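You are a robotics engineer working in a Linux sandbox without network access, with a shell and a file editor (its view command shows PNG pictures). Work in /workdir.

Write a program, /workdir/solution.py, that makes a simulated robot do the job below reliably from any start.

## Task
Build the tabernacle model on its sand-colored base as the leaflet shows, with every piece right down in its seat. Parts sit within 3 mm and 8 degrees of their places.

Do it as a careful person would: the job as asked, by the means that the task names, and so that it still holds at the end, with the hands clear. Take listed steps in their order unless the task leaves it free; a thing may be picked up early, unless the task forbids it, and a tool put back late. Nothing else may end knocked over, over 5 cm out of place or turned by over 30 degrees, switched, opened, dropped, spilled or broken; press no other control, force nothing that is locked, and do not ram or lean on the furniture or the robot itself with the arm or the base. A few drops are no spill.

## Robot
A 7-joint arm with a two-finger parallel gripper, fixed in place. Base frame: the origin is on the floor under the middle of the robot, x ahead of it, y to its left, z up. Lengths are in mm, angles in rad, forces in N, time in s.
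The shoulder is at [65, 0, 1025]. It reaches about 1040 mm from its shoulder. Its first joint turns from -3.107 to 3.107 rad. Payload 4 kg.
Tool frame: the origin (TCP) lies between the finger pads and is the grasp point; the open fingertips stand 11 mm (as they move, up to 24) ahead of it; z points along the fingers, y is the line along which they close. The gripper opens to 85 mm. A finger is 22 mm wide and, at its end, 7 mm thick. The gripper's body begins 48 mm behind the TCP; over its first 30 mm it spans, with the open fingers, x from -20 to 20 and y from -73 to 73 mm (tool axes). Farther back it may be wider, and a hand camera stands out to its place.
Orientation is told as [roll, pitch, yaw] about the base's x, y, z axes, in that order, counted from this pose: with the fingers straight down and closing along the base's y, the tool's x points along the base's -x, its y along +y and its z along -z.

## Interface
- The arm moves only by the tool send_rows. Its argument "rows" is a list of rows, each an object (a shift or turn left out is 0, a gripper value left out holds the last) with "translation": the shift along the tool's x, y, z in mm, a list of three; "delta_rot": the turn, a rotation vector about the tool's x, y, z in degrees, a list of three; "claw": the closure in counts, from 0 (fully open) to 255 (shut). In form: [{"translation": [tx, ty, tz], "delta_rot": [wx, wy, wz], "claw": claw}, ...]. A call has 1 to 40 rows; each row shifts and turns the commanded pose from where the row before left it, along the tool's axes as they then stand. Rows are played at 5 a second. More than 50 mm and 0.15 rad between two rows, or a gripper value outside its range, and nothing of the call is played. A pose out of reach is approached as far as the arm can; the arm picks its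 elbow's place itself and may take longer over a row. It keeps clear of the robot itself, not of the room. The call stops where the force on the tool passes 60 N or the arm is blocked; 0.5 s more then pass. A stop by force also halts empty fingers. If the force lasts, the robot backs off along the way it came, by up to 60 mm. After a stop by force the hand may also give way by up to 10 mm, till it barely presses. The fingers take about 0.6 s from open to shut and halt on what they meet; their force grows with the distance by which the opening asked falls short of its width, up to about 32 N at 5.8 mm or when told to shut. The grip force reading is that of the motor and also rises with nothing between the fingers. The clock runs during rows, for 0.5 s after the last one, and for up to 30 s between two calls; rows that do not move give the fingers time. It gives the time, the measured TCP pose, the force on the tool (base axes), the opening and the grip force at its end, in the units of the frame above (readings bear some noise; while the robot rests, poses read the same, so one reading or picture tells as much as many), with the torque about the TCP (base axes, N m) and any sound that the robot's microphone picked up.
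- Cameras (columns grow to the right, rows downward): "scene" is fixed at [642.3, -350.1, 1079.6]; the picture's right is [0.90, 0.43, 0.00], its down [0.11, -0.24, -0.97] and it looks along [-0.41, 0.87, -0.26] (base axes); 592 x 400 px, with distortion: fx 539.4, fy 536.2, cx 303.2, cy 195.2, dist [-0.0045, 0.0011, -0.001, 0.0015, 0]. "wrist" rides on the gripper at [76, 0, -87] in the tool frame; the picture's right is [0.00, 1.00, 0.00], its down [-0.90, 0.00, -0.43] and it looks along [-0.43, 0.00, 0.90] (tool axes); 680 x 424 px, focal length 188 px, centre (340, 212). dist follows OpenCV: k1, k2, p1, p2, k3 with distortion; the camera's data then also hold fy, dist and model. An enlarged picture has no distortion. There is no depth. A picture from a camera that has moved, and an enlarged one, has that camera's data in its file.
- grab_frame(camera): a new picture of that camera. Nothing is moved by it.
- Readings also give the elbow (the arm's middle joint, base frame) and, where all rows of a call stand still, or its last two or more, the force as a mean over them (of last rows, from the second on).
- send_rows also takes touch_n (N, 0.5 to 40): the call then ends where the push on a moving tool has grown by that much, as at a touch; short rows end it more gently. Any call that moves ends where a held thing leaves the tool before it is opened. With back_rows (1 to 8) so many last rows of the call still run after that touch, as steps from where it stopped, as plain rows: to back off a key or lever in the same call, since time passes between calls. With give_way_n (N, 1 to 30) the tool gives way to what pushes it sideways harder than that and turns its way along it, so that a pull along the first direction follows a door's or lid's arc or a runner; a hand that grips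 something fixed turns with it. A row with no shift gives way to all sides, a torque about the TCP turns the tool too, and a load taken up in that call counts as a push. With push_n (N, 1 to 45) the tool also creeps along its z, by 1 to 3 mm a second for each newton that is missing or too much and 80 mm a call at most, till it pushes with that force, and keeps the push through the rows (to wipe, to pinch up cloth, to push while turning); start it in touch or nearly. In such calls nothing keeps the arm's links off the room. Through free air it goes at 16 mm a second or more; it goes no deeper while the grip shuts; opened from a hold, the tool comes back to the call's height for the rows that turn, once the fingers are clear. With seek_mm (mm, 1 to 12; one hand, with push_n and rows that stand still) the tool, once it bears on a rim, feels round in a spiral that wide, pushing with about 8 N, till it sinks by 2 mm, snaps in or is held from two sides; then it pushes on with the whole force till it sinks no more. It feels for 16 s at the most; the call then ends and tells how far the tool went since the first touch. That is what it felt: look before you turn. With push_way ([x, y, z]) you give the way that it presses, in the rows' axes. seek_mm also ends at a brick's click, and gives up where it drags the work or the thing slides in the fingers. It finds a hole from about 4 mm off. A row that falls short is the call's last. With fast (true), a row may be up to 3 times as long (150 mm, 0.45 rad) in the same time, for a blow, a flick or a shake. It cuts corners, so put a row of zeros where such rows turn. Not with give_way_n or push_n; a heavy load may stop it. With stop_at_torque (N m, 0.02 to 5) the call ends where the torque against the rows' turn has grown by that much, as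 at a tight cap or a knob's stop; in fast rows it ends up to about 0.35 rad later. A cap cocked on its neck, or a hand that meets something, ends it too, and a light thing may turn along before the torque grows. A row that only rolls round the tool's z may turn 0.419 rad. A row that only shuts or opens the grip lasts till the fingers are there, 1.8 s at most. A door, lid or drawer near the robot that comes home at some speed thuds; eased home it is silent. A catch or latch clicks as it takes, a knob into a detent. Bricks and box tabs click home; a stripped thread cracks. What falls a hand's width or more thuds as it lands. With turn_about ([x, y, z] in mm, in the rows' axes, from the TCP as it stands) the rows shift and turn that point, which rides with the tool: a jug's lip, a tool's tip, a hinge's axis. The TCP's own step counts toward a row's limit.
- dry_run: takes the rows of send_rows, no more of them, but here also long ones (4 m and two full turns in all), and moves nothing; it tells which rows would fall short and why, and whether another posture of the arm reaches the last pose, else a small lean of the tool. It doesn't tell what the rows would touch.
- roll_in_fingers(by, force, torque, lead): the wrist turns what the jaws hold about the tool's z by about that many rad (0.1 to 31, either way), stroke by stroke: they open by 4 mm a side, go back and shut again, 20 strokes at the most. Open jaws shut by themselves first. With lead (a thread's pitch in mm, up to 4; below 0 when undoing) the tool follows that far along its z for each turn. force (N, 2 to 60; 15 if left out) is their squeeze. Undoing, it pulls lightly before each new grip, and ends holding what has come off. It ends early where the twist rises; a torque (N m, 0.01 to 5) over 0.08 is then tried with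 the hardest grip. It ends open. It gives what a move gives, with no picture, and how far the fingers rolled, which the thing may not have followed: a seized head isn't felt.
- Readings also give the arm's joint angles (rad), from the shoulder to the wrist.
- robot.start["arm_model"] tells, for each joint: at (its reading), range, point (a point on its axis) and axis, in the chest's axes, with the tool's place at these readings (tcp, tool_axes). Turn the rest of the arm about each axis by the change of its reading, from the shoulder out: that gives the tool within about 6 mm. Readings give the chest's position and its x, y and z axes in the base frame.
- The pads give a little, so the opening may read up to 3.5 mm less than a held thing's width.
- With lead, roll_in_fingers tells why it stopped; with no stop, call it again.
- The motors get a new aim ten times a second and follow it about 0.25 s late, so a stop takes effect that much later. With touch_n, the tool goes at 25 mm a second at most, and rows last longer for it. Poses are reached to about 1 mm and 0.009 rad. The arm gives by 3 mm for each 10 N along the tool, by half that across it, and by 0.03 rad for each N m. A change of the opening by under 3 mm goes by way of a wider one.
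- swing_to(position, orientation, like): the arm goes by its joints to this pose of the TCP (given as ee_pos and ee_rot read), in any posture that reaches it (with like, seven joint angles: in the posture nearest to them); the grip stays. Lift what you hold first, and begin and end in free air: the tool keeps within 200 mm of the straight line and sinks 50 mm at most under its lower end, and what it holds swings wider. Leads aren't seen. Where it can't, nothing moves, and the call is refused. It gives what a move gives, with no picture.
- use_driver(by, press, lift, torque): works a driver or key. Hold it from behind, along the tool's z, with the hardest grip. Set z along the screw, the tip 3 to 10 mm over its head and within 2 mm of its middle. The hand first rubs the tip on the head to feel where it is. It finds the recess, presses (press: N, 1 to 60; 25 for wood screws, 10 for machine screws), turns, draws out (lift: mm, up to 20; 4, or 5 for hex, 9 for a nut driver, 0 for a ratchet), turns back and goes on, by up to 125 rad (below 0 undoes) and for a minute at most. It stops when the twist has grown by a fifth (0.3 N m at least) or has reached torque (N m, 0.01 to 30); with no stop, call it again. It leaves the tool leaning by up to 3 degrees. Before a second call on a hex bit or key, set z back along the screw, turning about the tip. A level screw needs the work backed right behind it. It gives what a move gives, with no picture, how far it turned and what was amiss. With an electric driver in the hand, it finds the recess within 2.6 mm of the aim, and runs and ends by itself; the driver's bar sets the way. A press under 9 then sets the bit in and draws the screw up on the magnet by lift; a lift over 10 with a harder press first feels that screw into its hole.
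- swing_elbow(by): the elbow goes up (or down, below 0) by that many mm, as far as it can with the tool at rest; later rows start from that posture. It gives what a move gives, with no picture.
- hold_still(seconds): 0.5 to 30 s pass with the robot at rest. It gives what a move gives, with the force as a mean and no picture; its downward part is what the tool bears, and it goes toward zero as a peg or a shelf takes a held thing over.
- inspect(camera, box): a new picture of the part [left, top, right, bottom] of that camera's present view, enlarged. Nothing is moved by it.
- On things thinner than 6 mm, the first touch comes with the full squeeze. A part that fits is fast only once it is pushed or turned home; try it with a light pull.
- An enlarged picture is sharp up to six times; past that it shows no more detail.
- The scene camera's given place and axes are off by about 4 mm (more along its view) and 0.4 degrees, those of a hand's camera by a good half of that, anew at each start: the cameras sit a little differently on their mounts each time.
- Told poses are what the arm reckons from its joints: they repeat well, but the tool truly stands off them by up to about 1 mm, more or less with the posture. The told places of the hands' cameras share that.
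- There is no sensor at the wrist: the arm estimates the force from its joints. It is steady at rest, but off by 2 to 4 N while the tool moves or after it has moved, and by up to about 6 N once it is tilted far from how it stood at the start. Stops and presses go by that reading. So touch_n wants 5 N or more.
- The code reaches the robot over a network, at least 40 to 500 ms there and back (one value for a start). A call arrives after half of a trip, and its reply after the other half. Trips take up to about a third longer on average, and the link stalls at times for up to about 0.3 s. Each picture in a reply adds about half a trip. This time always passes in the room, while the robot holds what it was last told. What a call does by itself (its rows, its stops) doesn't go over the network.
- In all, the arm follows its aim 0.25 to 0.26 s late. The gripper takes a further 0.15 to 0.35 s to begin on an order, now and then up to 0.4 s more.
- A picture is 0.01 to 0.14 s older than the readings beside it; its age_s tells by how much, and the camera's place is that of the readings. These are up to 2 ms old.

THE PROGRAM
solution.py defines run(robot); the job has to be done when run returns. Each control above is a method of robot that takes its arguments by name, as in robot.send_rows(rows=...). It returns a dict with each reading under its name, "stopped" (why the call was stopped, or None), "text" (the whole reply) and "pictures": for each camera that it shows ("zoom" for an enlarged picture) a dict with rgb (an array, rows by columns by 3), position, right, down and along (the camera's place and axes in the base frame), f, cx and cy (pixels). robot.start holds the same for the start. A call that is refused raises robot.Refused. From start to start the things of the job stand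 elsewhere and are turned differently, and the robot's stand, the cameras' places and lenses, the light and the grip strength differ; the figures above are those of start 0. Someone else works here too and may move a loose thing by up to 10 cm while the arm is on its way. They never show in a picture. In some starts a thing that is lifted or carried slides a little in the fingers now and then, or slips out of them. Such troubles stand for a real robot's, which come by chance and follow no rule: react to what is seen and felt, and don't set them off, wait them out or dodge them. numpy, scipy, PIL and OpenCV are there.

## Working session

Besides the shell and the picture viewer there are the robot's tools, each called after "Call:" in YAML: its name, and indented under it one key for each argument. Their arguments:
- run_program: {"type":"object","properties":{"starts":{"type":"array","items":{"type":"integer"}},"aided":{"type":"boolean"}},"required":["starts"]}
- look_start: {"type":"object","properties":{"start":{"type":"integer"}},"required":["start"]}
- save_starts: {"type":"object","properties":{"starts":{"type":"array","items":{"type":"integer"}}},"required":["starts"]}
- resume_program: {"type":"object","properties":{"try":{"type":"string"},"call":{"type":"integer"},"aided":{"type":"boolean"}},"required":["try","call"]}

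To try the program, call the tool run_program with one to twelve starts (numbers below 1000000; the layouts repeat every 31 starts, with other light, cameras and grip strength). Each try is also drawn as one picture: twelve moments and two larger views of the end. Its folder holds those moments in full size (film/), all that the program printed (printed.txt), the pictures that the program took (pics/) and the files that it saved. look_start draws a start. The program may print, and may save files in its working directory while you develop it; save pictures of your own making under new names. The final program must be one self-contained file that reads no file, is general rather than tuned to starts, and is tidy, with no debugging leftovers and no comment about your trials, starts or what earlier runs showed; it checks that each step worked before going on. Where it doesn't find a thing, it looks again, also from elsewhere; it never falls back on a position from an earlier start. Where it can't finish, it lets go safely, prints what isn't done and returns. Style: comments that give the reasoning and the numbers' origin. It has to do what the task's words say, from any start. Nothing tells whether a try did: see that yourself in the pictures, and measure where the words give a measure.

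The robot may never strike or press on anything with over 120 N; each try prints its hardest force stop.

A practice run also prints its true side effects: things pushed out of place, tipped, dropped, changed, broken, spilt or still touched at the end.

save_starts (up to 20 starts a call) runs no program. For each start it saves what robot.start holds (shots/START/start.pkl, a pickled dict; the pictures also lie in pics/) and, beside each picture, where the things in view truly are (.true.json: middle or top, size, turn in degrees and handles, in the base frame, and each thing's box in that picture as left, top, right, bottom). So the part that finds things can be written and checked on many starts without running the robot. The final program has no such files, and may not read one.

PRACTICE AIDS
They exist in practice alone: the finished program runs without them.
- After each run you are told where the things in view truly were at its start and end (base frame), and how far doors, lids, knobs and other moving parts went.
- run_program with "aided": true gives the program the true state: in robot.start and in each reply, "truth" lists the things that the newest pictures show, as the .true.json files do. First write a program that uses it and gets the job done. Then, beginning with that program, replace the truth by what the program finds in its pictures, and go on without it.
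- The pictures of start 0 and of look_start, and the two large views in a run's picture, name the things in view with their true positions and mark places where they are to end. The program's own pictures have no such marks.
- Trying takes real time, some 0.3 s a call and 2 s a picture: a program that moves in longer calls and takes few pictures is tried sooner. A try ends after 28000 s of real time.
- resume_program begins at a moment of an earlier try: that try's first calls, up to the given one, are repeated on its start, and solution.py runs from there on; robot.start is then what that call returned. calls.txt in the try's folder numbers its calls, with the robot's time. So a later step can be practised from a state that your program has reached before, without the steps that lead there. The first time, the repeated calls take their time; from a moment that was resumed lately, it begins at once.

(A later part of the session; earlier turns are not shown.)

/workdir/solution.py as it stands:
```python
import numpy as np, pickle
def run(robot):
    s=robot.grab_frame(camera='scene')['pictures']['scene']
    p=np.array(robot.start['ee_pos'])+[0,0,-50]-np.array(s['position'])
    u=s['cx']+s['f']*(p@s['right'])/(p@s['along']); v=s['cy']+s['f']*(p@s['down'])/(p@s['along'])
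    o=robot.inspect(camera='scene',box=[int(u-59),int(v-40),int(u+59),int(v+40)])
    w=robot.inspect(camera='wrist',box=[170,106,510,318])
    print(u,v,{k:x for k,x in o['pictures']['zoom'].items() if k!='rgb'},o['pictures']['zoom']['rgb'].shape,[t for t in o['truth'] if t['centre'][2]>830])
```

```bash
cd /workdir && cat src/d_arm.py src/e_plan.py
```

```text
# -------------------------------------------------------------------------------------------------------- the arm

# From the arm's model: the shoulder's place, the two links, and the way from the wrist's centre to the TCP.
SHOULDER = np.array([60.0, 0, 1025])
UPPER_ARM, FOREARM, WRIST_BACK = 420.8, 314.3, 309.5
REACH = 727             # of the wrist's centre; 8 mm short of a straight elbow
TOUCH = 7               # N; the force reading is off by up to 4 N in motion


class Trouble(Exception):
    """A step didn't work; looking again may put it right."""


def pointing(yaw, tilt=0.0):
    """The tool pointing down. A tilt above zero turns it about the closing line so that the camera rises."""
    return pose(turn=Z * yaw) @ pose(turn=Y * tilt) @ DOWN


def azimuth(point):
    return np.arctan2(point[1] - SHOULDER[1], point[0] - SHOULDER[0])


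def within_reach(T, pivot):
    """The tool pose, leant about a point of the tool just as far as it takes for the arm to reach it."""
    point = apply(T, pivot)
    to_wrist, to_shoulder = apply(T, -WRIST_BACK * Z) - point, SHOULDER - point
    a, b = norm(to_wrist), norm(to_shoulder)
    excess = np.arccos(np.clip(to_wrist @ to_shoulder / (a * b), -1, 1)) - \
        np.arccos(np.clip((a * a + b * b - REACH ** 2) / (2 * a * b), -1, 1))
    return turned_about(point, unit(np.cross(to_wrist, to_shoulder)) * excess) @ T if excess > 0 else T


def wrist_joints(T):
    """The wrist's bend and the last joint's angle at this tool pose, with the elbow up."""
    wrist = apply(T, -WRIST_BACK * Z) - SHOULDER
    side = unit(np.cross(Z, wrist))
    corner = np.arccos(np.clip((FOREARM ** 2 + wrist @ wrist - UPPER_ARM ** 2) / (2 * FOREARM * norm(wrist)), -1, 1))
    forearm = apply(pose(turn=side * corner), unit(wrist))
    hinge = np.cross(forearm, T[:3, 2])
    hinge = hinge if hinge @ side >= 0 else -hinge
    return np.arccos(np.clip(forearm @ T[:3, 2], -1, 1)), np.arctan2(hinge @ T[:3, 0], -hinge @ T[:3, 1])


def split(T):
    """A tool pose's lean from the vertical, as a rotation vector, and the yaw that is left."""
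    axis = np.cross(-Z, T[:3, 2])
    lean = unit(axis) * np.arctan2(norm(axis), -T[2, 2])
    return lean, heading(pose(turn=-lean) @ T @ DOWN)


def path(A, B, pivot, step):
    """Tool poses from A to B. The pivot goes round the shoulder, and the last joint never through its stop."""
    a, b = apply(A, pivot) - SHOULDER, apply(B, pivot) - SHOULDER
    (lean_a, yaw_a), (lean_b, yaw_b) = split(A), split(B)
    start, swing = np.arctan2(a[1], a[0]), wrapped(np.arctan2(b[1], b[0]) - np.arctan2(a[1], a[0]))
    joint_turn = wrist_joints(B)[1] - wrist_joints(A)[1]
    turn = swing + joint_turn + wrapped(yaw_b - yaw_a - swing - joint_turn)
    if norm(b - a) < 100 and abs(wrapped(turn)) < 0.3:
        turn = wrapped(turn)
    lever = norm(pivot) * norm(lean_b - lean_a)
    count = int(np.ceil(max((norm(b - a) + lever) / step, np.hypot(turn, norm(lean_b - lean_a)) / 0.125, 1e-6)))
    poses = []
    for s in np.arange(1, count + 1) / count:
        radius, angle = (1 - s) * norm(a[:2]) + s * norm(b[:2]), start + s * swing
        point = SHOULDER + (radius * np.cos(angle), radius * np.sin(angle), (1 - s) * a[2] + s * b[2])
        T = pose(point, (1 - s) * lean_a + s * lean_b) @ pointing(yaw_a + s * turn) @ pose(-pivot)
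        poses.append(within_reach(T, pivot))
    return poses


def rows_between(A, B):
    """Rows from one pose to the next: one, or more where it would pass a row's limits of 50 mm and 0.15 rad."""
    turn, shift = turn_between(A, B), apply(inverse(A), B[:3, 3])
    count = int(max(norm(shift) / 49, norm(turn) / 0.145)) + 1
    return [{'translation': (shift @ pose(turn=turn * i / count)[:3, :3] / count).tolist(),
             'delta_rot': np.degrees(turn / count).tolist()} for i in range(count)]


def claw(width):
    return int(round(np.clip(255 * (1 - width / 85), 0, 255)))


class Arm:
    def __init__(self, robot):
        self.robot, self.lens = robot, Lens()
        self.reading = robot.start
        self.pivot = 20 * Z     # the point of the tool that moves straight: the fingertips, or the held piece's foot

    @property
    def tool(self):
        return pose(self.reading['ee_pos'], Rotation.from_euler('xyz', self.reading['ee_rot']).as_matrix()) @ DOWN

    @property
    def width(self):
        return self.reading['gripper_width']

    def call(self, control, **arguments):
        try:
            reply = getattr(self.robot, control)(**arguments)
        except self.robot.Refused as refusal:
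            raise Trouble(f'{control} was refused: {refusal}') from refusal
        self.reading = {**self.reading, **reply}

    def send(self, rows, **options):
        """Plays the rows; tells whether they ran to their end."""
        for first in range(0, len(rows), 40):
            self.call('send_rows', rows=rows[first:first + 40], **options)
            if self.reading['stopped']:
                return False
        return True

    def reach(self, *targets, step=40, opening=None, settle=3, **options):
        """Goes through the poses, from where the tool is measured to be; tells whether it came to the last."""
        rows, last = [], self.tool
        for target in targets:
            for T in path(last, target, self.pivot, step):
                rows += rows_between(last, T)
                last = T
            rows.append({})     # a pause, so that the corner isn't cut
        rows += [{} for _ in range(settle - 1)]
        if opening is not None:
            rows[0]['claw'] = claw(opening)
        return self.send(rows, **options) and norm(self.tool[:3, 3] - last[:3, 3]) < 8

    def move(self, *targets, **options):
        if not self.reach(*targets, **options):
            raise Trouble(f"the arm didn't arrive ({self.reading['stopped'] or 'it fell short'})")

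    def swing(self, target):
        """Goes by the joints, which finds a way round the robot's own body where rows don't."""
        target = within_reach(target, self.pivot)
        turn = Rotation.from_matrix((target @ DOWN)[:3, :3]).as_euler('xyz')
        self.call('swing_to', position=target[:3, 3].tolist(), orientation=turn.tolist())

    def feel_down(self):
        """Presses straight down while feeling round, as far as a seat's chamfer reaches."""
        self.send([{}] * 6, push_n=10, seek_mm=2.5, push_way=(-self.tool[2, :3]).tolist())

    def set_opening(self, width):
        self.send([{'claw': claw(width)}, {}, {}])

    def look(self, points=None, zoom=1.0):
        """A picture of the hand camera, enlarged up to `zoom` times as long as it still shows all the points."""
        size = np.array(self.robot.start['pictures']['wrist']['rgb'].shape[1::-1])
        middle = size / 2
        if points is not None:
            wide = self.robot.start['pictures']['wrist']
            local = apply(inverse(self.tool @ CAMERA_ON_TOOL @ self.lens.mount), np.reshape(points, (-1, 3)))
            uv = np.clip((wide['cx'], wide['cy']) + wide['f'] * local[:, :2] / np.maximum(local[:, 2:], 1), 0, size)
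            zoom = max(1, min(zoom, *(size / (np.ptp(uv, axis=0) + 14))))
            middle = np.clip((uv.min(axis=0) + uv.max(axis=0)) / 2, size / zoom / 2, size - size / zoom / 2)
        box = np.round([*(middle - size / zoom / 2), *(middle + size / zoom / 2)]).astype(int)
        self.call('inspect', camera='wrist', box=box.tolist())
        return View.of(self.reading['pictures']['zoom'], self.lens, self.width)


def viewpoint(point, distance, around=180, tilt=0):
    """The tool pose that shows a point in the clear middle of the picture, 6 degrees off the tool's axis.

    With around = 180 degrees the camera is on the side away from the robot, and the last joint in mid range.
    """
    turn = pointing(azimuth(point) - rad(around), rad(tilt))
    sight = np.array([-np.sin(rad(6)), 0, np.cos(rad(6))])
    return pose(point) @ turn @ pose(-CAMERA_ON_TOOL[:3, 3] - distance * sight)


# ----------------------------------------------------------------------------------------------- choosing a grip

FOOT_POINT = 5 * Z      # of a piece: halfway down its seat, where it pivots if it is leant
LEAN_LIMIT = 6.0        # degrees; 0.6 mm of play a side over a seat's 10 mm depth allows 6.8
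PLAY_TO_TAKE, PLAY_TO_LEAVE = 6.0, 3.5      # between each pad and the piece, before the grip and after it


@dataclass
class Surroundings:
    things: list            # (shape, pose) of all that is known
    table_z: float
    clutter: np.ndarray     # points on what else stands about; their heights are guessed

    def room(self, movers):
        lowest = min(apply(T, shape.corners)[:, 2].min() for shape, T in movers)
        return min(gap(movers, self.things), lowest - self.table_z)

    def crowding(self, movers):
        """A mild cost for coming near the clutter."""
        return sum(ROOM_ENOUGH - shape.distance(apply(inverse(T), self.clutter)) for shape, T in movers) / 10


def hand_at(T, opening):
    return [(fingers(round(opening)), T), (WRIST, T)]


@dataclass
class Grip:
    width: float
    piece: np.ndarray       # the piece's pose in the tool's frame
    cost: float

    @property
    def pivot(self):
        return apply(self.piece, FOOT_POINT)

    @property
    def centre(self):
        """The point of the piece that lies between the pads."""
        return apply(inverse(self.piece), Z * (fingertips(self.width) - 8))

    def tool_for(self, T):
        return T @ inverse(self.piece)


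def grips_of(kind):
    """All the ways to hold a piece. Straight from above is best; a tilt gains reach, or room beside a neighbour."""
    for rank, (width, turn, height) in enumerate(kind.grips):
        for slide, tilt in itertools.product(kind.slides, (0, 10, -10, 20, -20, 30, -30, 38, 45)):
            # The pads turn about a point 8 mm behind their ends; their rounded corners stay above `height`.
            centre = height + 5 + 3 * np.cos(rad(tilt)) + 6 * abs(np.sin(rad(tilt)))
            tool = pose(turn=Z * rad(turn)) @ pose((slide, 0, centre)) @ pointing(0, rad(tilt)) @ \
                pose(Z * (8 - fingertips(width)))
            yield Grip(width, inverse(tool), 0.6 * rank + 0.06 * abs(slide) + (0.06 if tilt > 0 else -0.12) * tilt)


def likenesses(kind, T):
    """The poses in which the piece looks just as it does at T."""
    count = kind.turns or 16
    return [T @ pose(turn=Z * 2 * np.pi * i / count) for i in range(count)]


def opening_for(grip, T, play):
    """The opening that leaves this play at both pads, also where the hand has to lean and the piece stands upright."""
    tool = grip.tool_for(T)
    tips = Z * fingertips(grip.width)
    aside = apply(inverse(tool) @ within_reach(tool, grip.pivot), tips)[1]
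    return grip.width + 2 * (play + abs(aside))


def stance_cost(kind, grip, T, play, around, bound):
    """What speaks against the hand standing at a piece that is at T; infinite if it can't, or if over the bound."""
    upright = grip.tool_for(T)
    tool = within_reach(upright, grip.pivot)
    lean = np.degrees(norm(turn_between(upright, tool)))
    bend, last_joint = wrist_joints(tool)
    # The last joint stops at 3.05 and the wrist at 2.04; the elbow's swivel, which the arm picks, takes some of that.
    if lean > LEAN_LIMIT or abs(last_joint) > 2.65 or bend > 1.95:
        return np.inf
    cost = lean + 4 * max(0.0, lean - 3) + 0.15 * abs(last_joint) + 8 * max(0.0, 0.5 - bend) * (1 + tool[2, 2] > 0.01)
    if cost >= bound:
        return np.inf
    opening = opening_for(grip, T, play)
    room = ROOM_ENOUGH
    for rise in (0, 15, 35):
        room = min(room, around.room(hand_at(shifted(tool, rise * Z), opening)))
        if room < 0.5:
            return np.inf
    sights = apply(T, kind.shape.points[::12])
    eye = apply(tool, CAMERA_ON_TOOL[:3, 3])
    hidden = np.any([shape.hides(apply(inverse(P), sights + 15 * Z), apply(inverse(P), eye))
                     for shape, P in around.things], axis=0)
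    tightness = 0.08 * max(0.0, 9 - room) ** 2 + 6 * max(0.0, 2 - room)
    return cost + tightness + 5 * hidden.mean() + around.crowding(hand_at(tool, opening))


def best_stance(kind, grip, T, play, around, bound=np.inf):
    """The least cost among the piece's likenesses at T, and that likeness."""
    best = bound, None
    for like in likenesses(kind, T):
        cost = stance_cost(kind, grip, like, play, around, best[0])
        if cost < best[0]:
            best = cost, like
    return best


@dataclass
class Plan:
    grip: Grip
    start: np.ndarray       # the piece's pose where it is taken
    goal: np.ndarray
    cost: float


def plan_transfer(kind, start, goal, around):
    """The best grip that suits both ends, or None."""
    best = None
    for grip in sorted(grips_of(kind), key=lambda g: g.cost):
        bound = (best.cost if best else np.inf) - grip.cost
        if bound <= 0:
            break
        taking, at_start = best_stance(kind, grip, start, PLAY_TO_TAKE, around, bound)
        if at_start is not None:
            leaving, at_goal = best_stance(kind, grip, goal, PLAY_TO_LEAVE, around, bound - taking)
            if at_goal is not None:
                best = Plan(grip, at_start, at_goal, grip.cost + taking + leaving)
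    return best
```

```bash
cd /workdir && cat src/f_job.py; cat dev/tail.py; cat dev/build.sh
```

```text
# -------------------------------------------------------------------------------------------------------- the job

TABLE_GUESS = 740.0     # a table's height, to start the search; the true one is measured on the base
CARRY = 112             # of a carried piece's underside over the table: 24 over the pillars, the tallest pieces
LOOK_FROM = 55          # over the grip pose; from here the fingers don't hide the piece
HOVER = 5               # of a piece over its seat's mouth, for the last look
FOUND = 0.5             # least rating of a match
ATTEMPTS = 6            # for each piece
RACK_PITCH = 42         # of the slots for veil, screen and walls
WALL_RACK = Shape(None, [box(120, 304, (0, 16), spacing=3)])
PILLAR_RACK = Shape(None, [box(180, 46, (0, 16), spacing=3)])
BASIN_BLOCK = Shape(None, [lathe([(52, 0), (52, 12)])])
HOLDERS = {WALL_RACK: [VEIL, SCREEN, SHORT_WALL, LONG_WALL], PILLAR_RACK: [PILLAR], BASIN_BLOCK: [BASIN]}
# What to look for in a wide picture, in this order: the cue, its height over the table, and what it may be.
CUES = [('purple', 55, [VEIL]), ('blue', 55, [SCREEN]), ('water', 26, [BASIN]), ('island', 15, FURNITURE),
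        ('copper', 22, [BRONZE, FOOT, BASIN]),
        ('gold', 22, [CHEST, COVER, LAMPSTAND, TABLE, INCENSE, PILLAR, SHORT_WALL, LONG_WALL])]


@dataclass(eq=False)
class Piece:
    kind: Kind
    pose: np.ndarray
    shape: Shape = None     # what shows of it

    def __post_init__(self):
        self.shape = self.shape or self.kind.laid_out


def corners(shape, T, margin=0.0):
    return apply(T, list(itertools.product(*zip(shape.low - margin, shape.high + margin))))


def misfit(T, goal):
    """How a piece at T is off its goal: sideways and upwards in mm, and its tilt in degrees."""
    off = inverse(goal) @ T
    return norm(apply(off, FOOT_POINT)[:2]), off[2, 3], np.degrees(np.arccos(np.clip(off[2, 2], -1, 1)))


class Builder:
    def __init__(self, robot):
        self.arm = Arm(robot)
        self.seats = leaflet_order()
        self.base = None
        self.loose = []             # the pieces found and not yet seated
        self.seated = {}            # seat -> its piece's measured pose in the base's frame
        self.holders = {}           # shape of a rack -> its pose
        self.clutter = None
        self.held = None            # the piece in the fingers, with the pose in which it was taken
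        self.grip = None            # how it sits in them

    # What is known

    @property
    def table_z(self):
        return self.base[2, 3] - BASE_HEIGHT

    def riders(self, but=None):
        return [(seat.kind.seated, T) for seat, T in self.seated.items() if seat is not but]

    def built(self, but=None):
        return [(shape, self.base @ T) for shape, T in self.riders(but)]

    def lying_about(self, but=None):
        return [(p.shape, p.pose) for p in self.loose if p is not but]

    def in_hand(self):
        return [(self.held.kind.shape, self.arm.tool @ self.grip.piece)] if self.held else []

    def pieces(self, but=None):
        return self.built(but) + self.lying_about(but)

    def surroundings(self, but=None):
        return Surroundings([(BASE, self.base), *self.holders.items(), *self.pieces(but)], self.table_z, self.clutter)

    def missing(self, kind):
        """How many pieces of this kind are still to be seated and aren't located."""
        return sum(s.kind is kind and s not in self.seated for s in self.seats) - \
            sum(p.kind is kind for p in self.loose)

    def goal(self, seat, base=None):
        """Where a piece is to end; one that rests on others follows them, as they have some play in their seats."""
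        play = np.mean([self.seated[s][:3, 3] - s.place for s in seat.on], axis=0) * (1, 1, 0) if seat.on else 0 * X
        return (self.base if base is None else base) @ shifted(seat.pose, play.clip(-0.6, 0.6))

    # Getting about

    def hold(self, piece, grip):
        self.held, self.grip = piece, grip
        self.arm.pivot = grip.pivot if piece else Z * fingertips(self.arm.width)

    def raised(self, T):
        """The tool pose, raised so that the fingers and what they hold pass over everything on the table."""
        low = apply(T, [[11, 0, 24], [-11, 0, 24]])
        if self.held:
            low = corners(self.held.kind.shape, T @ self.grip.piece)
        return shifted(T, Z * max(0, self.table_z + CARRY - low[:, 2].min()))

    def travel(self, target, **options):
        stops = [self.raised(self.arm.tool), self.raised(target)]
        if stops[1][2, 3] > target[2, 3] + 0.1:
            stops.append(target)
        self.arm.move(*stops, **options)

    def go_to_view(self, target):
        """Goes to a pose high over the table. Empty fingers open wide, out of the picture."""
        arm, opening = self.arm, None if self.held else 85
        if self.base is not None and self.raised(arm.tool)[2, 3] > arm.tool[2, 3] + 3:
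            arm.move(self.raised(arm.tool), settle=1)
        if not arm.reach(target, opening=opening):
            arm.swing(target)
            arm.move(target, opening=opening)

    # Finding the base, and the camera's place on the hand

    def base_guesses(self):
        """Places to look for the base: where the fixed camera suggests it, then all round in front of the robot."""
        view = View.of(self.arm.robot.start['pictures']['scene'], Lens())
        learn_cast(view, view.lens)
        for _, T in spot_base(view, TABLE_GUESS)[:1]:
            if 300 < norm(T[:2, 3] - SHOULDER[:2]) < 900:
                yield T[:3, 3]
        for angle in rad([45, 0, 85, -45, -85]):
            yield np.array([SHOULDER[0] + 550 * np.cos(angle), 550 * np.sin(angle), TABLE_GUESS + BASE_HEIGHT])

    def sight_base(self, guess):
        """Looks for the base from above a place; gives the view and the base's pose in it, or None."""
        for _ in range(2):
            self.go_to_view(viewpoint(guess, 380))
            wide = self.arm.look()
            learn_cast(wide, self.arm.lens)
            spots = spot_base(wide, guess[2] - BASE_HEIGHT)
            if not spots or spots[0][0] < 0.7:
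                return None
            T = spots[0][1]
            view = self.arm.look(corners(BASE, T, 15), 4)
            fit = max((fit_base(view, T @ pose(turn=Z * turn), 14, (10, 10, 20, 1, 1, 4), self.riders(), self.in_hand())
                       for turn in (0, np.pi)), key=lambda fit: fit.support)
            if fit.support > (0.45 if self.seated else 0.6) and fit.count > 150:    # the pieces shade its rims
                return view, fit.pose
            guess = np.r_[T[:2, 3], guess[2]]
        return None

    def find_base(self):
        first = next(filter(None, map(self.sight_base, self.base_guesses())), None)
        if first is None:
            raise Trouble("the base isn't in sight")
        sightings, self.base = [first], first[1]
        # Opposite yaws tell the camera's offset across the tool, different tilts its offset along it.
        for around, tilt in ((90, 22), (90, -12), (270, -12), (270, 22)):
            self.go_to_view(viewpoint(self.base[:3, 3], 270, around, tilt))
            view = self.arm.look(corners(BASE, self.base), 3)
            fit = fit_base(view, self.base, 16, (10, 10, 10, 1.5, 1.5, 3))
            if fit.support > 0.6:
                sightings.append((view, fit.pose))
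        self.base, disagreement = calibrate(sightings, self.arm.lens)
        if len(sightings) < 4 or disagreement > 2:
            raise Trouble("the views of the base don't agree")

    def note_base(self, T):
        self.base = pose((*T[:2, 3], self.base[2, 3]), Z * heading(T))

    def see_base(self, view, others):
        """The base's pose in a close view. A piece seen with it then shares the errors of the arm's reckoning.

        The base lies loose, and a piece on its way in may push it by some mm.
        """
        hiding = self.riders(), self.lying_about() + others
        fit = fit_base(view, self.base, 0, (1.5, 1.5, 0.7, 0.15, 0.15, 0.5), *hiding)
        if fit.support < 0.7:
            pushed = fit_base(view, self.base, 9, (2, 2, 0.7, 0.15, 0.15, 1), *hiding)
            fit = pushed if pushed.support > fit.support + 0.04 else fit
        if fit.support < 0.35 or fit.count < 40:
            raise Trouble("the base isn't where it was")
        self.note_base(fit.pose)
        return fit.pose

    def relocate_base(self):
        sighting = self.sight_base(self.base[:3, 3])
        if sighting is None:
            raise Trouble("the base isn't in sight")
        self.note_base(sighting[1])

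    # Finding the pieces

    def identify(self, view, spot, kinds):
        """The piece that best explains a spot, or None."""
        rated = []
        for kind in kinds:
            floor = self.table_z + kind.rest
            place = (*view.at_height(view.pixels(spot), floor + kind.laid_out.middle[2])[:2], floor)
            reach = 14 + 0.45 * kind.laid_out.radius
            rated.append((*match(view, kind.laid_out, upright_poses(kind, place), reach, self.pieces()), kind))
        score, T, kind = max(rated, key=lambda r: r[0])
        return Piece(kind, T) if score > FOUND else None

    def add(self, piece):
        """Notes a piece. Veil and screen give the line of their rack, in which the walls follow at the same pitch."""
        self.loose.append(piece)
        curtains = [p.pose for kind in (VEIL, SCREEN) for p in self.loose if p.kind is kind]
        pillars = np.array([p.pose[:3, 3] for p in self.loose if p.kind is PILLAR])
        if piece.kind in (VEIL, SCREEN) and len(curtains) == 2 and self.missing(LONG_WALL) == 4:
            pitch = curtains[1][:3, 3] - curtains[0][:3, 3]
            if abs(norm(pitch) - RACK_PITCH) < 4:
                way = unit(sum(T[:3, 1] * np.sign(T[:3, 1] @ pitch) for T in curtains) + unit(pitch))
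                slots = [pose(curtains[1][:3, 3] + way * RACK_PITCH * i, Z * np.arctan2(-way[0], way[1]))
                         for i in range(1, 6)]
                self.loose += [Piece(LONG_WALL if i else SHORT_WALL, T) for i, T in enumerate(slots)]
                self.holders[WALL_RACK] = shifted(slots[1], -Z * LONG_WALL.rest)
        elif piece.kind is PILLAR and len(pillars) == 4:
            way = np.linalg.svd(pillars - pillars.mean(axis=0))[2][0]
            self.holders[PILLAR_RACK] = pose(pillars.mean(axis=0) - Z * PILLAR.rest, Z * np.arctan2(way[1], way[0]))
        elif piece.kind is BASIN:
            self.holders[BASIN_BLOCK] = pose(piece.pose[:3, 3] - Z * BASIN.rest)

    def forget(self, piece):
        """Drops a piece that isn't where it was; if it stood in a rack, the whole rack may have been moved."""
        kinds = next((kinds for kinds in HOLDERS.values() if piece.kind in kinds), [piece.kind])
        self.loose = [p for p in self.loose if p.kind not in kinds]
        return kinds

    def survey(self, centre, around, wanted):
        """Looks over the table round a place for the pieces that aren't located, until those wanted are."""
        self.go_to_view(viewpoint(centre, 400, around))
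        wide, close = self.arm.look(), None
        for cue, height, kinds in CUES:
            spots = find_spots(wide, cue, self.table_z + height, self.pieces())
            for spot in sorted(spots, key=lambda spot: norm(spot - centre))[:20]:
                sought = [kind for kind in kinds if self.missing(kind) > 0]
                u, v = np.round(wide.pixels(spot)).astype(int)
                if set(sought) & set(wanted) and norm(spot - centre) < 480 and \
                        not grown(wide.draw(self.pieces()), 2)[v, u]:
                    region = spot + np.array(list(both(55, 55, 25)))
                    if close is None or not close.shows(close.pixels(region)).all():
                        close = self.arm.look(region, 4)
                    piece = self.identify(close, spot, sought)
                    if piece:
                        self.add(piece)
        if self.clutter is None:
            self.clutter = map_clutter(wide, self.surroundings().things, centre, self.table_z)

    def locate(self, wanted, near=None):
        """Surveys from one side after another until the wanted kinds are all located."""
        places = [(0, -50, 180), (220, -30, 150), (-220, -30, 210), (0, 70, 270), (0, -130, 90)]
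        stands = [(apply(self.base, (x, y, 0)), around) for x, y, around in places]
        for centre, around in stands if near is None else [(near, 180), *stands]:
            if any(self.missing(kind) > 0 for kind in wanted):
                self.survey(np.array([*centre[:2], self.table_z]), around, wanted)

    def measure(self, piece):
        """Measures a piece afresh from close by; tells whether it is still there."""
        view = self.arm.look(corners(piece.shape, piece.pose, 16), 5)
        seeds = [piece.pose @ pose(turn=Z * rad(yaw)) for yaw in ((0, -5, 5, -12, 12) if piece.kind.turns else (0,))]
        score, T = match(view, piece.shape, seeds, 15, self.pieces(but=piece))
        if score > FOUND + 0.08:
            piece.pose = T if piece.kind.turns else pose(T[:3, 3], piece.pose[:3, :3])
        return score > FOUND + 0.08

    # Moving one piece

    def choose(self, seat):
        """A piece for the seat, the nearest first, and the plan to bring it there."""
        if not any(p.kind is seat.kind for p in self.loose):
            self.locate([seat.kind])
        goal = self.goal(seat)

        def order(piece):       # one that stands in the seat's way comes before all others
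            return norm((piece.pose - goal)[:2, 3]) > 30, norm(piece.pose[:2, 3] - SHOULDER[:2])

        pieces = sorted((p for p in self.loose if p.kind is seat.kind), key=order)
        for piece in pieces:
            plan = plan_transfer(seat.kind, piece.pose, goal, self.surroundings(but=piece))
            if plan:
                return piece, plan
        raise Trouble('no grip suits both ends' if pieces else "it isn't in sight")

    def take(self, piece, plan):
        arm, grip = self.arm, plan.grip
        piece.pose = plan.start
        opening = opening_for(grip, piece.pose, PLAY_TO_TAKE)
        arm.pivot = Z * fingertips(grip.width)

        def stance():
            return within_reach(grip.tool_for(piece.pose), grip.pivot)

        self.travel(shifted(stance(), Z * LOOK_FROM), opening=opening)
        if not self.measure(piece):
            self.locate(self.forget(piece), near=piece.pose[:3, 3])
            raise Trouble("it wasn't where it had been")
        if self.surroundings(but=piece).room(hand_at(stance(), opening)) < 0:
            raise Trouble('there is no room for the hand where it stands now')
        arm.move(shifted(stance(), Z * (LOOK_FROM - 8)), settle=1)
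        arm.move(stance(), step=5, touch_n=TOUCH)
        if norm((arm.tool - stance())[:3, 3]) > 1:
            arm.move(stance())
        arm.set_opening(0)
        if abs(arm.width - grip.width) > 2.6:
            raise Trouble(f'the fingers closed to {arm.width} mm instead of {grip.width}')
        self.loose.remove(piece)
        # The pads square the piece up and centre it between them; along them it stays where it stood.
        along_pads = (apply(inverse(arm.tool) @ piece.pose, grip.centre) - apply(grip.piece, grip.centre)) * (1, 0, 1)
        self.hold(piece, replace(grip, piece=shifted(grip.piece, along_pads)))
        arm.move(shifted(arm.tool, Z * 16), step=6, settle=1, touch_n=20)       # gently, out of its rack

    def see_held(self, seat):
        """Looks at the piece in the fingers and the base together. Gives the piece's pose and its goal's, as seen."""
        kind, expected = self.held.kind, self.arm.tool @ self.grip.piece
        if self.arm.width < 2:
            raise Trouble('it slipped out of the fingers')
        sunk = expected[2, 3] < self.goal(seat)[2, 3] + kind.plunge - 1
        view = self.arm.look(corners(kind.shape, expected, 22), 3)
        fit = fit_held(view, kind.seated if sunk else kind.shape, self.grip.piece, self.built())
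        if fit.support < 0.35:
            raise Trouble("it can't be made out in the fingers")
        self.hold(self.held, replace(self.grip, piece=fit.pose))
        piece = view.tool @ fit.pose
        return piece, self.goal(seat, self.see_base(view, [(kind.shape, piece)]))

    def correction(self, piece, goal, rise):
        """The tool pose that brings the piece, seen at `piece`, upright to this height over its goal."""
        if self.held.kind.turns:
            goal = min(likenesses(self.held.kind, goal), key=lambda T: norm(turn_between(piece, T)))
        else:
            goal = pose(goal[:3, 3], Z * heading(piece))
        return shifted(goal, Z * rise) @ inverse(piece) @ self.arm.tool

    def side_step(self, seat):
        """A small shift that keeps a piece further from its neighbours on the way down."""
        def room(shift):
            T = shifted(self.goal(seat), shift + Z * (seat.kind.plunge + HOVER))
            return min(5.0, gap([(seat.kind.shape, T)], self.built())) - 0.15 * norm(shift)
        return max((self.base[:3, :3] @ (x, y, 0) for x in (0, -3, 3) for y in (0, -3, 3)), key=room)

    def approach(self, seat):
        """Brings the held piece to just over its seat."""
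        arm, kind = self.arm, seat.kind
        _, goal = best_stance(kind, self.grip, self.goal(seat), PLAY_TO_LEAVE, self.surroundings())
        if goal is None:
            self.put_back()
            raise Trouble('the grip left no room at the seat')
        self.travel(self.raised(self.grip.tool_for(goal)))
        over = shifted(self.correction(*self.see_held(seat), kind.plunge + HOVER), self.side_step(seat))
        arm.move(shifted(over, Z * (arm.tool[2, 3] - over[2, 3])), settle=1)
        arm.move(over, step=5, touch_n=TOUCH)

    def insert(self, seat):
        """Aims the piece by sight and lowers it. If it catches on the chamfer, the hand feels for the way in."""
        arm, kind = self.arm, seat.kind
        for _ in range(3):
            piece, goal = self.see_held(seat)
            over, home = (self.correction(piece, goal, rise) for rise in (kind.plunge + 3, -2))
            arm.move(over, step=3, settle=2)
            arm.reach(home, step=2, touch_n=TOUCH)
            aside, up, _ = misfit(*self.see_held(seat))
            if aside < 4 and 2 <= up < kind.plunge + 2:
                arm.feel_down()
                aside, up, _ = misfit(*self.see_held(seat))
            if aside < 2.5 and up < 2:
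                return
            arm.move(shifted(arm.tool, Z * max(2, kind.plunge + HOVER - up)), step=4)
        raise Trouble("it won't go down into its seat")

    def let_go(self):
        arm = self.arm
        arm.set_opening(arm.width + 2 * PLAY_TO_LEAVE + 2 * abs(arm.pivot[2] * arm.tool[2, 1]))
        self.hold(None, None)
        arm.move(shifted(arm.tool, Z * 25), shifted(arm.tool, Z * LOOK_FROM), step=12)

    def put_back(self):
        """Sets the held piece down where it was taken."""
        arm, piece = self.arm, self.held
        home = self.grip.tool_for(piece.pose)
        self.travel(shifted(home, Z * 25))
        arm.reach(shifted(home, -Z * 2), step=2, touch_n=TOUCH)
        if piece.kind.rest and arm.tool[2, 3] > within_reach(home, arm.pivot)[2, 3] + 3:
            arm.feel_down()
        self.loose.append(piece)
        self.let_go()

    def see_seated(self, seat, view):
        """Measures the piece in a seat. Gives its Fit, in the base's frame, and whether it is right down in the seat."""
        shape = seat.kind.seated
        base = self.see_base(view, [(shape, self.goal(seat))])
        fit = fit_seated(view, shape, self.goal(seat, base), self.pieces(but=seat))
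        aside, up, tilt = misfit(fit.pose, self.goal(seat, base))
        # The task allows 3 mm; a tilt of 3.5 degrees takes a wall's or pillar's middle 2.3 mm aside.
        right = fit.support > 0.35 and aside < 2.2 and up < 3 and tilt < (3.5 if shape.high[2] > 60 else 6)
        return replace(fit, pose=inverse(base) @ fit.pose), right

    def check(self, seat):
        """Looks at a seat from where the hand is, and notes what is in it."""
        fit, right = self.see_seated(seat, self.arm.look(corners(seat.kind.seated, self.goal(seat), 30), 3.5))
        if right:
            self.seated[seat] = fit.pose
        elif fit.support > 0.5:
            self.loose.append(Piece(seat.kind, self.base @ fit.pose, seat.kind.seated))
        return right

    def recover(self, seat, attempt):
        """Gets the hand clear after a trouble, and takes stock."""
        arm, dropped = self.arm, self.held if self.held and self.arm.width < 2 else None
        if dropped:
            self.hold(None, None)
        if not self.held:
            arm.set_opening(min(85, arm.width + 2 * PLAY_TO_LEAVE))
        arm.reach(self.raised(arm.tool), step=10)
        if self.held and attempt % 2:
            self.put_back()
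        if dropped and norm(arm.tool[:2, 3] - dropped.pose[:2, 3]) < 60:
            self.loose.append(dropped)      # it may have fallen straight back; the next look will tell
            return
        self.relocate_base()
        if not self.held and self.missing(seat.kind) > 0:
            self.go_to_view(viewpoint(self.goal(seat)[:3, 3], 250, tilt=20))
            self.check(seat)

    def fill(self, seat):
        for attempt in range(ATTEMPTS):
            try:
                if attempt:
                    self.recover(seat, attempt - 1)
                if seat not in self.seated:
                    if not self.held:
                        self.take(*self.choose(seat))
                    self.approach(seat)
                    self.insert(seat)
                    self.let_go()
                    if not self.check(seat):
                        raise Trouble("it doesn't sit right after the release")
                return
            except Trouble as trouble:
                print(f'{seat.kind.name}: {trouble}')
        raise Trouble(f'the {seat.kind.name} could not be seated')

    # The whole

    def review(self):
        """Looks over the finished model from up to four sides. Gives the seats whose pieces look wrong from them all."""
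        doubtful = {seat: None for seat in self.seats}
        for around, tilt in ((180, 0), (90, 10), (270, 10), (180, 25)):
            if doubtful:
                self.go_to_view(viewpoint(apply(self.base, (-20, 0, 30)), 260, around, tilt))
                view = self.arm.look(corners(BASE, shifted(self.base, Z * 40)), 3)
                for seat in list(doubtful):
                    fit, right = self.see_seated(seat, view)
                    if right:
                        del doubtful[seat]
                    elif doubtful[seat] is None or fit.support > doubtful[seat].support:
                        doubtful[seat] = fit
        return doubtful

    def build(self):
        for attempt in range(3):
            try:
                self.find_base()
                self.locate([seat.kind for seat in self.seats])
                break
            except Trouble:
                if attempt == 2:
                    raise
        for seat in self.seats:
            self.fill(seat)
        for seat, fit in self.review().items():
            print('doubtful', seat.kind.name, fit.support)

    def withdraw(self):
        if self.held and self.arm.width > 2:
            self.put_back()
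        if self.base is not None:
            self.arm.reach(self.raised(self.arm.tool), step=10)


def run(robot):
    builder = Builder(robot)
    try:
        builder.build()
    except Trouble as trouble:
        print(f'Stopped: {trouble}. Not done:', ', '.join(s.kind.name for s in builder.seats if s not in builder.seated))
    builder.withdraw()

# ---- development harness (not part of the final program)
import time as _time, pickle as _pickle, traceback as _tb, builtins as _bi, os as _os
np.set_printoptions(suppress=True, precision=2, linewidth=200)
_LOG = open('log.txt', 'w'); _CALLS = []; _T0 = _time.time(); _B = [None]
def _log(*a):
    _bi.print('[%d]' % len(_CALLS), *a, file=_LOG, flush=True)
def print(*a):
    _bi.print(('[%d] ' % len(_CALLS) + ' '.join(map(str, a)))[:100]); _log('PRINT', *a)
def _six(T): return np.r_[T[:3, 3], np.degrees(cv2.Rodrigues(T[:3, :3].copy())[0].ravel())]
class _Rec:
    def __init__(s, r): s._r = r; s.start = r.start; s.Refused = r.Refused
    def __getattr__(s, name):
        f = getattr(s._r, name)
        def g(**kw):
            t = _time.time()
            try: out = f(**kw)
            except s.Refused as e:
                _log('REFUSED', name, e); raise
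            rec = {k: v for k, v in out.items() if k != 'pictures'}
            rec['pictures'] = {c: {k: v for k, v in p.items() if k != 'rgb'} for c, p in (out.get('pictures') or {}).items()}
            _CALLS.append((name, kw, rec)); _pickle.dump(_CALLS[-1], _CF); _CF.flush()
            if name != 'inspect':
                _log('   ', name, len(kw.get('rows', [])), {k: v for k, v in kw.items() if k != 'rows'}, out.get('ee_pos'), 'F', out.get('force'), 'w', out.get('gripper_width'), 'q7', out.get('joint angles', [0])[-1], out.get('stopped') or '', *[l for l in out.get('text', '').split('\n') if 'sound' in l.lower() or 'hear' in l.lower()])
            _truth(out)
            return out
        return g
_TR = {}
def _truth(out):
    tr = out.get('truth')
    if not tr: return
    if isinstance(tr, dict): tr = tr.get('things', tr)
    for t in tr:
        c = np.array(t['centre']); old = _TR.setdefault(t['name'], [])
        if not any(norm(c - o[0]) < 2.5 and abs(t['tilt'] - o[1]) < 3 for o in old):
            _log('  TRUE', t['name'], c, t['yaw'], 'tilt', t['tilt']); old.append((c, t['tilt']))
def _name(shape):
    for k in {s.kind for s in leaflet_order_0}:
        if shape in (k.shape, k.seated, k.laid_out): return k.name
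    return 'base' if shape is BASE else '?'
leaflet_order_0 = leaflet_order()
_CF = open('calls.seq', 'wb'); _OF = open('over.seq', 'wb')
def _over(view, shape, T, tag, others=()):
    if not _SAVE: return
    p = view.patch(apply(T, shape.middle), shape.radius + 10, 9); k = min(3., 400 / max(p.rgb.shape[:2]))
    im = cv2.resize(p.rgb.clip(0, 255).astype(np.uint8), None, fx=k, fy=k, interpolation=cv2.INTER_CUBIC)
    for u in (p.pixels(apply(T, p.edges(shape, T, others)[0])) + .5) * k - .5: cv2.circle(im, (int(round(u[0])), int(round(u[1]))), 0, (255, 0, 0), -1)
    t = '%d %s' % (len(_CALLS), tag); cv2.putText(im, t, (3, 14), 0, .45, (0, 0, 0), 3); cv2.putText(im, t, (3, 14), 0, .45, (255, 255, 255), 1)
    _pickle.dump((len(_CALLS), tag, cv2.imencode('.jpg', im[..., ::-1])[1]), _OF); _OF.flush()
_SAVE = True
def _wrap(name, after, owner=None):
    f = getattr(owner, name) if owner else globals()[name]
    def g(*a, **k):
        t = _time.process_time(); out = f(*a, **k); after(out, _time.process_time() - t, *a, **k); return out
    setattr(owner, name, g) if owner else globals().__setitem__(name, g)
def _a_match(o, t, view, shape, seeds, reach, others=(), *a, **k):
    if o[0] > .3:
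        _log('  match', _name(shape), '%.2f' % o[0], _six(o[1]), 'moved', (o[1] - seeds[0])[:2, 3], 't%.1f' % t); _over(view, shape, o[1], 'match %s %.2f' % (_name(shape), o[0]), others)
_wrap('match', _a_match)
def _a_held(o, t, view, shape, grip, others=(), *a, **k):
    d = o.pose @ inverse(grip)
    _log('  held', _name(shape), '%.2f' % o.support, o.count, 'dfoot', apply(o.pose, FOOT_POINT) - apply(grip, FOOT_POINT), 'drot', _six(d)[3:], 't%.1f' % t); _over(view, shape, view.tool @ o.pose, 'held %s %.2f' % (_name(shape), o.support), others)
_wrap('fit_held', _a_held)
_wrap('fit_base', lambda o, t, view, T, *a, **k: _log('  base', '%.2f' % o.support, o.count, _six(inverse(T) @ o.pose), 't%.1f' % t))
_wrap('calibrate', lambda o, t, s, lens: _log('CAL', _six(lens.mount), _six(o[0]), o[1], lens.cast, lens.brightness))
_wrap('misfit', lambda o, t, T, goal: _log('  misfit', np.array(o), (inverse(goal) @ T)[:3, 3]))
def _a_plan(o, t, kind, *a, **k):
    if o is None: return _log('PLAN', kind.name, None, 't%.1f' % t)
    g = o.grip; tl = inverse(g.piece); le = [np.degrees(norm(turn_between(g.tool_for(T), within_reach(g.tool_for(T), g.pivot)))) for T in (o.start, o.goal)]
    _log('PLAN', kind.name, 'cost %.1f w%g tilt %.0f slide %.0f lean %.1f/%.1f t%.1f rt%.0f' % (o.cost, g.width, np.degrees(np.arccos(np.clip(-tl[2, 2], -1, 1))), apply(tl, Z * (fingertips(g.width) - 8))[0], *le, t, _time.time() - _T0), o.start[:3, 3])
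_wrap('plan_transfer', _a_plan)
def _a_seen(o, t, b, seat, view):
    _log('CHECK', seat.kind.name, o[1], '%.2f' % o[0].support, o[0].count, 't%.1f' % t); _over(view, seat.kind.seated, b.base @ o[0].pose, 'check %s %s %.2f' % (seat.kind.name, o[1], o[0].support), b.pieces(but=seat))
_wrap('see_seated', _a_seen, Builder)
_wrap('add', lambda o, t, b, p: _log('FOUND', p.kind.name, p.pose[:3, 3], np.degrees(heading(p.pose)).round(1)), Builder)
_wrap('__init__', lambda o, t, b, r: _B.__setitem__(0, b), Builder)
_run = run
def run(robot):
    try:
        _run(_Rec(robot))
    except BaseException:
        _log(_tb.format_exc()); _bi.print(_tb.format_exc()[-400:])
    finally:
        _bi.print('seated', len(_B[0].seated), 'calls', len(_CALLS), 'real %.0f cpu %.0f' % (_time.time() - _T0, _time.process_time()))
#!/bin/bash
cd /workdir; cat src/[a-y]_*.py > solution.py
[ "$1" = final ] || cat dev/tail.py >> solution.py
python3 -m py_compile solution.py && wc -l solution.py
```

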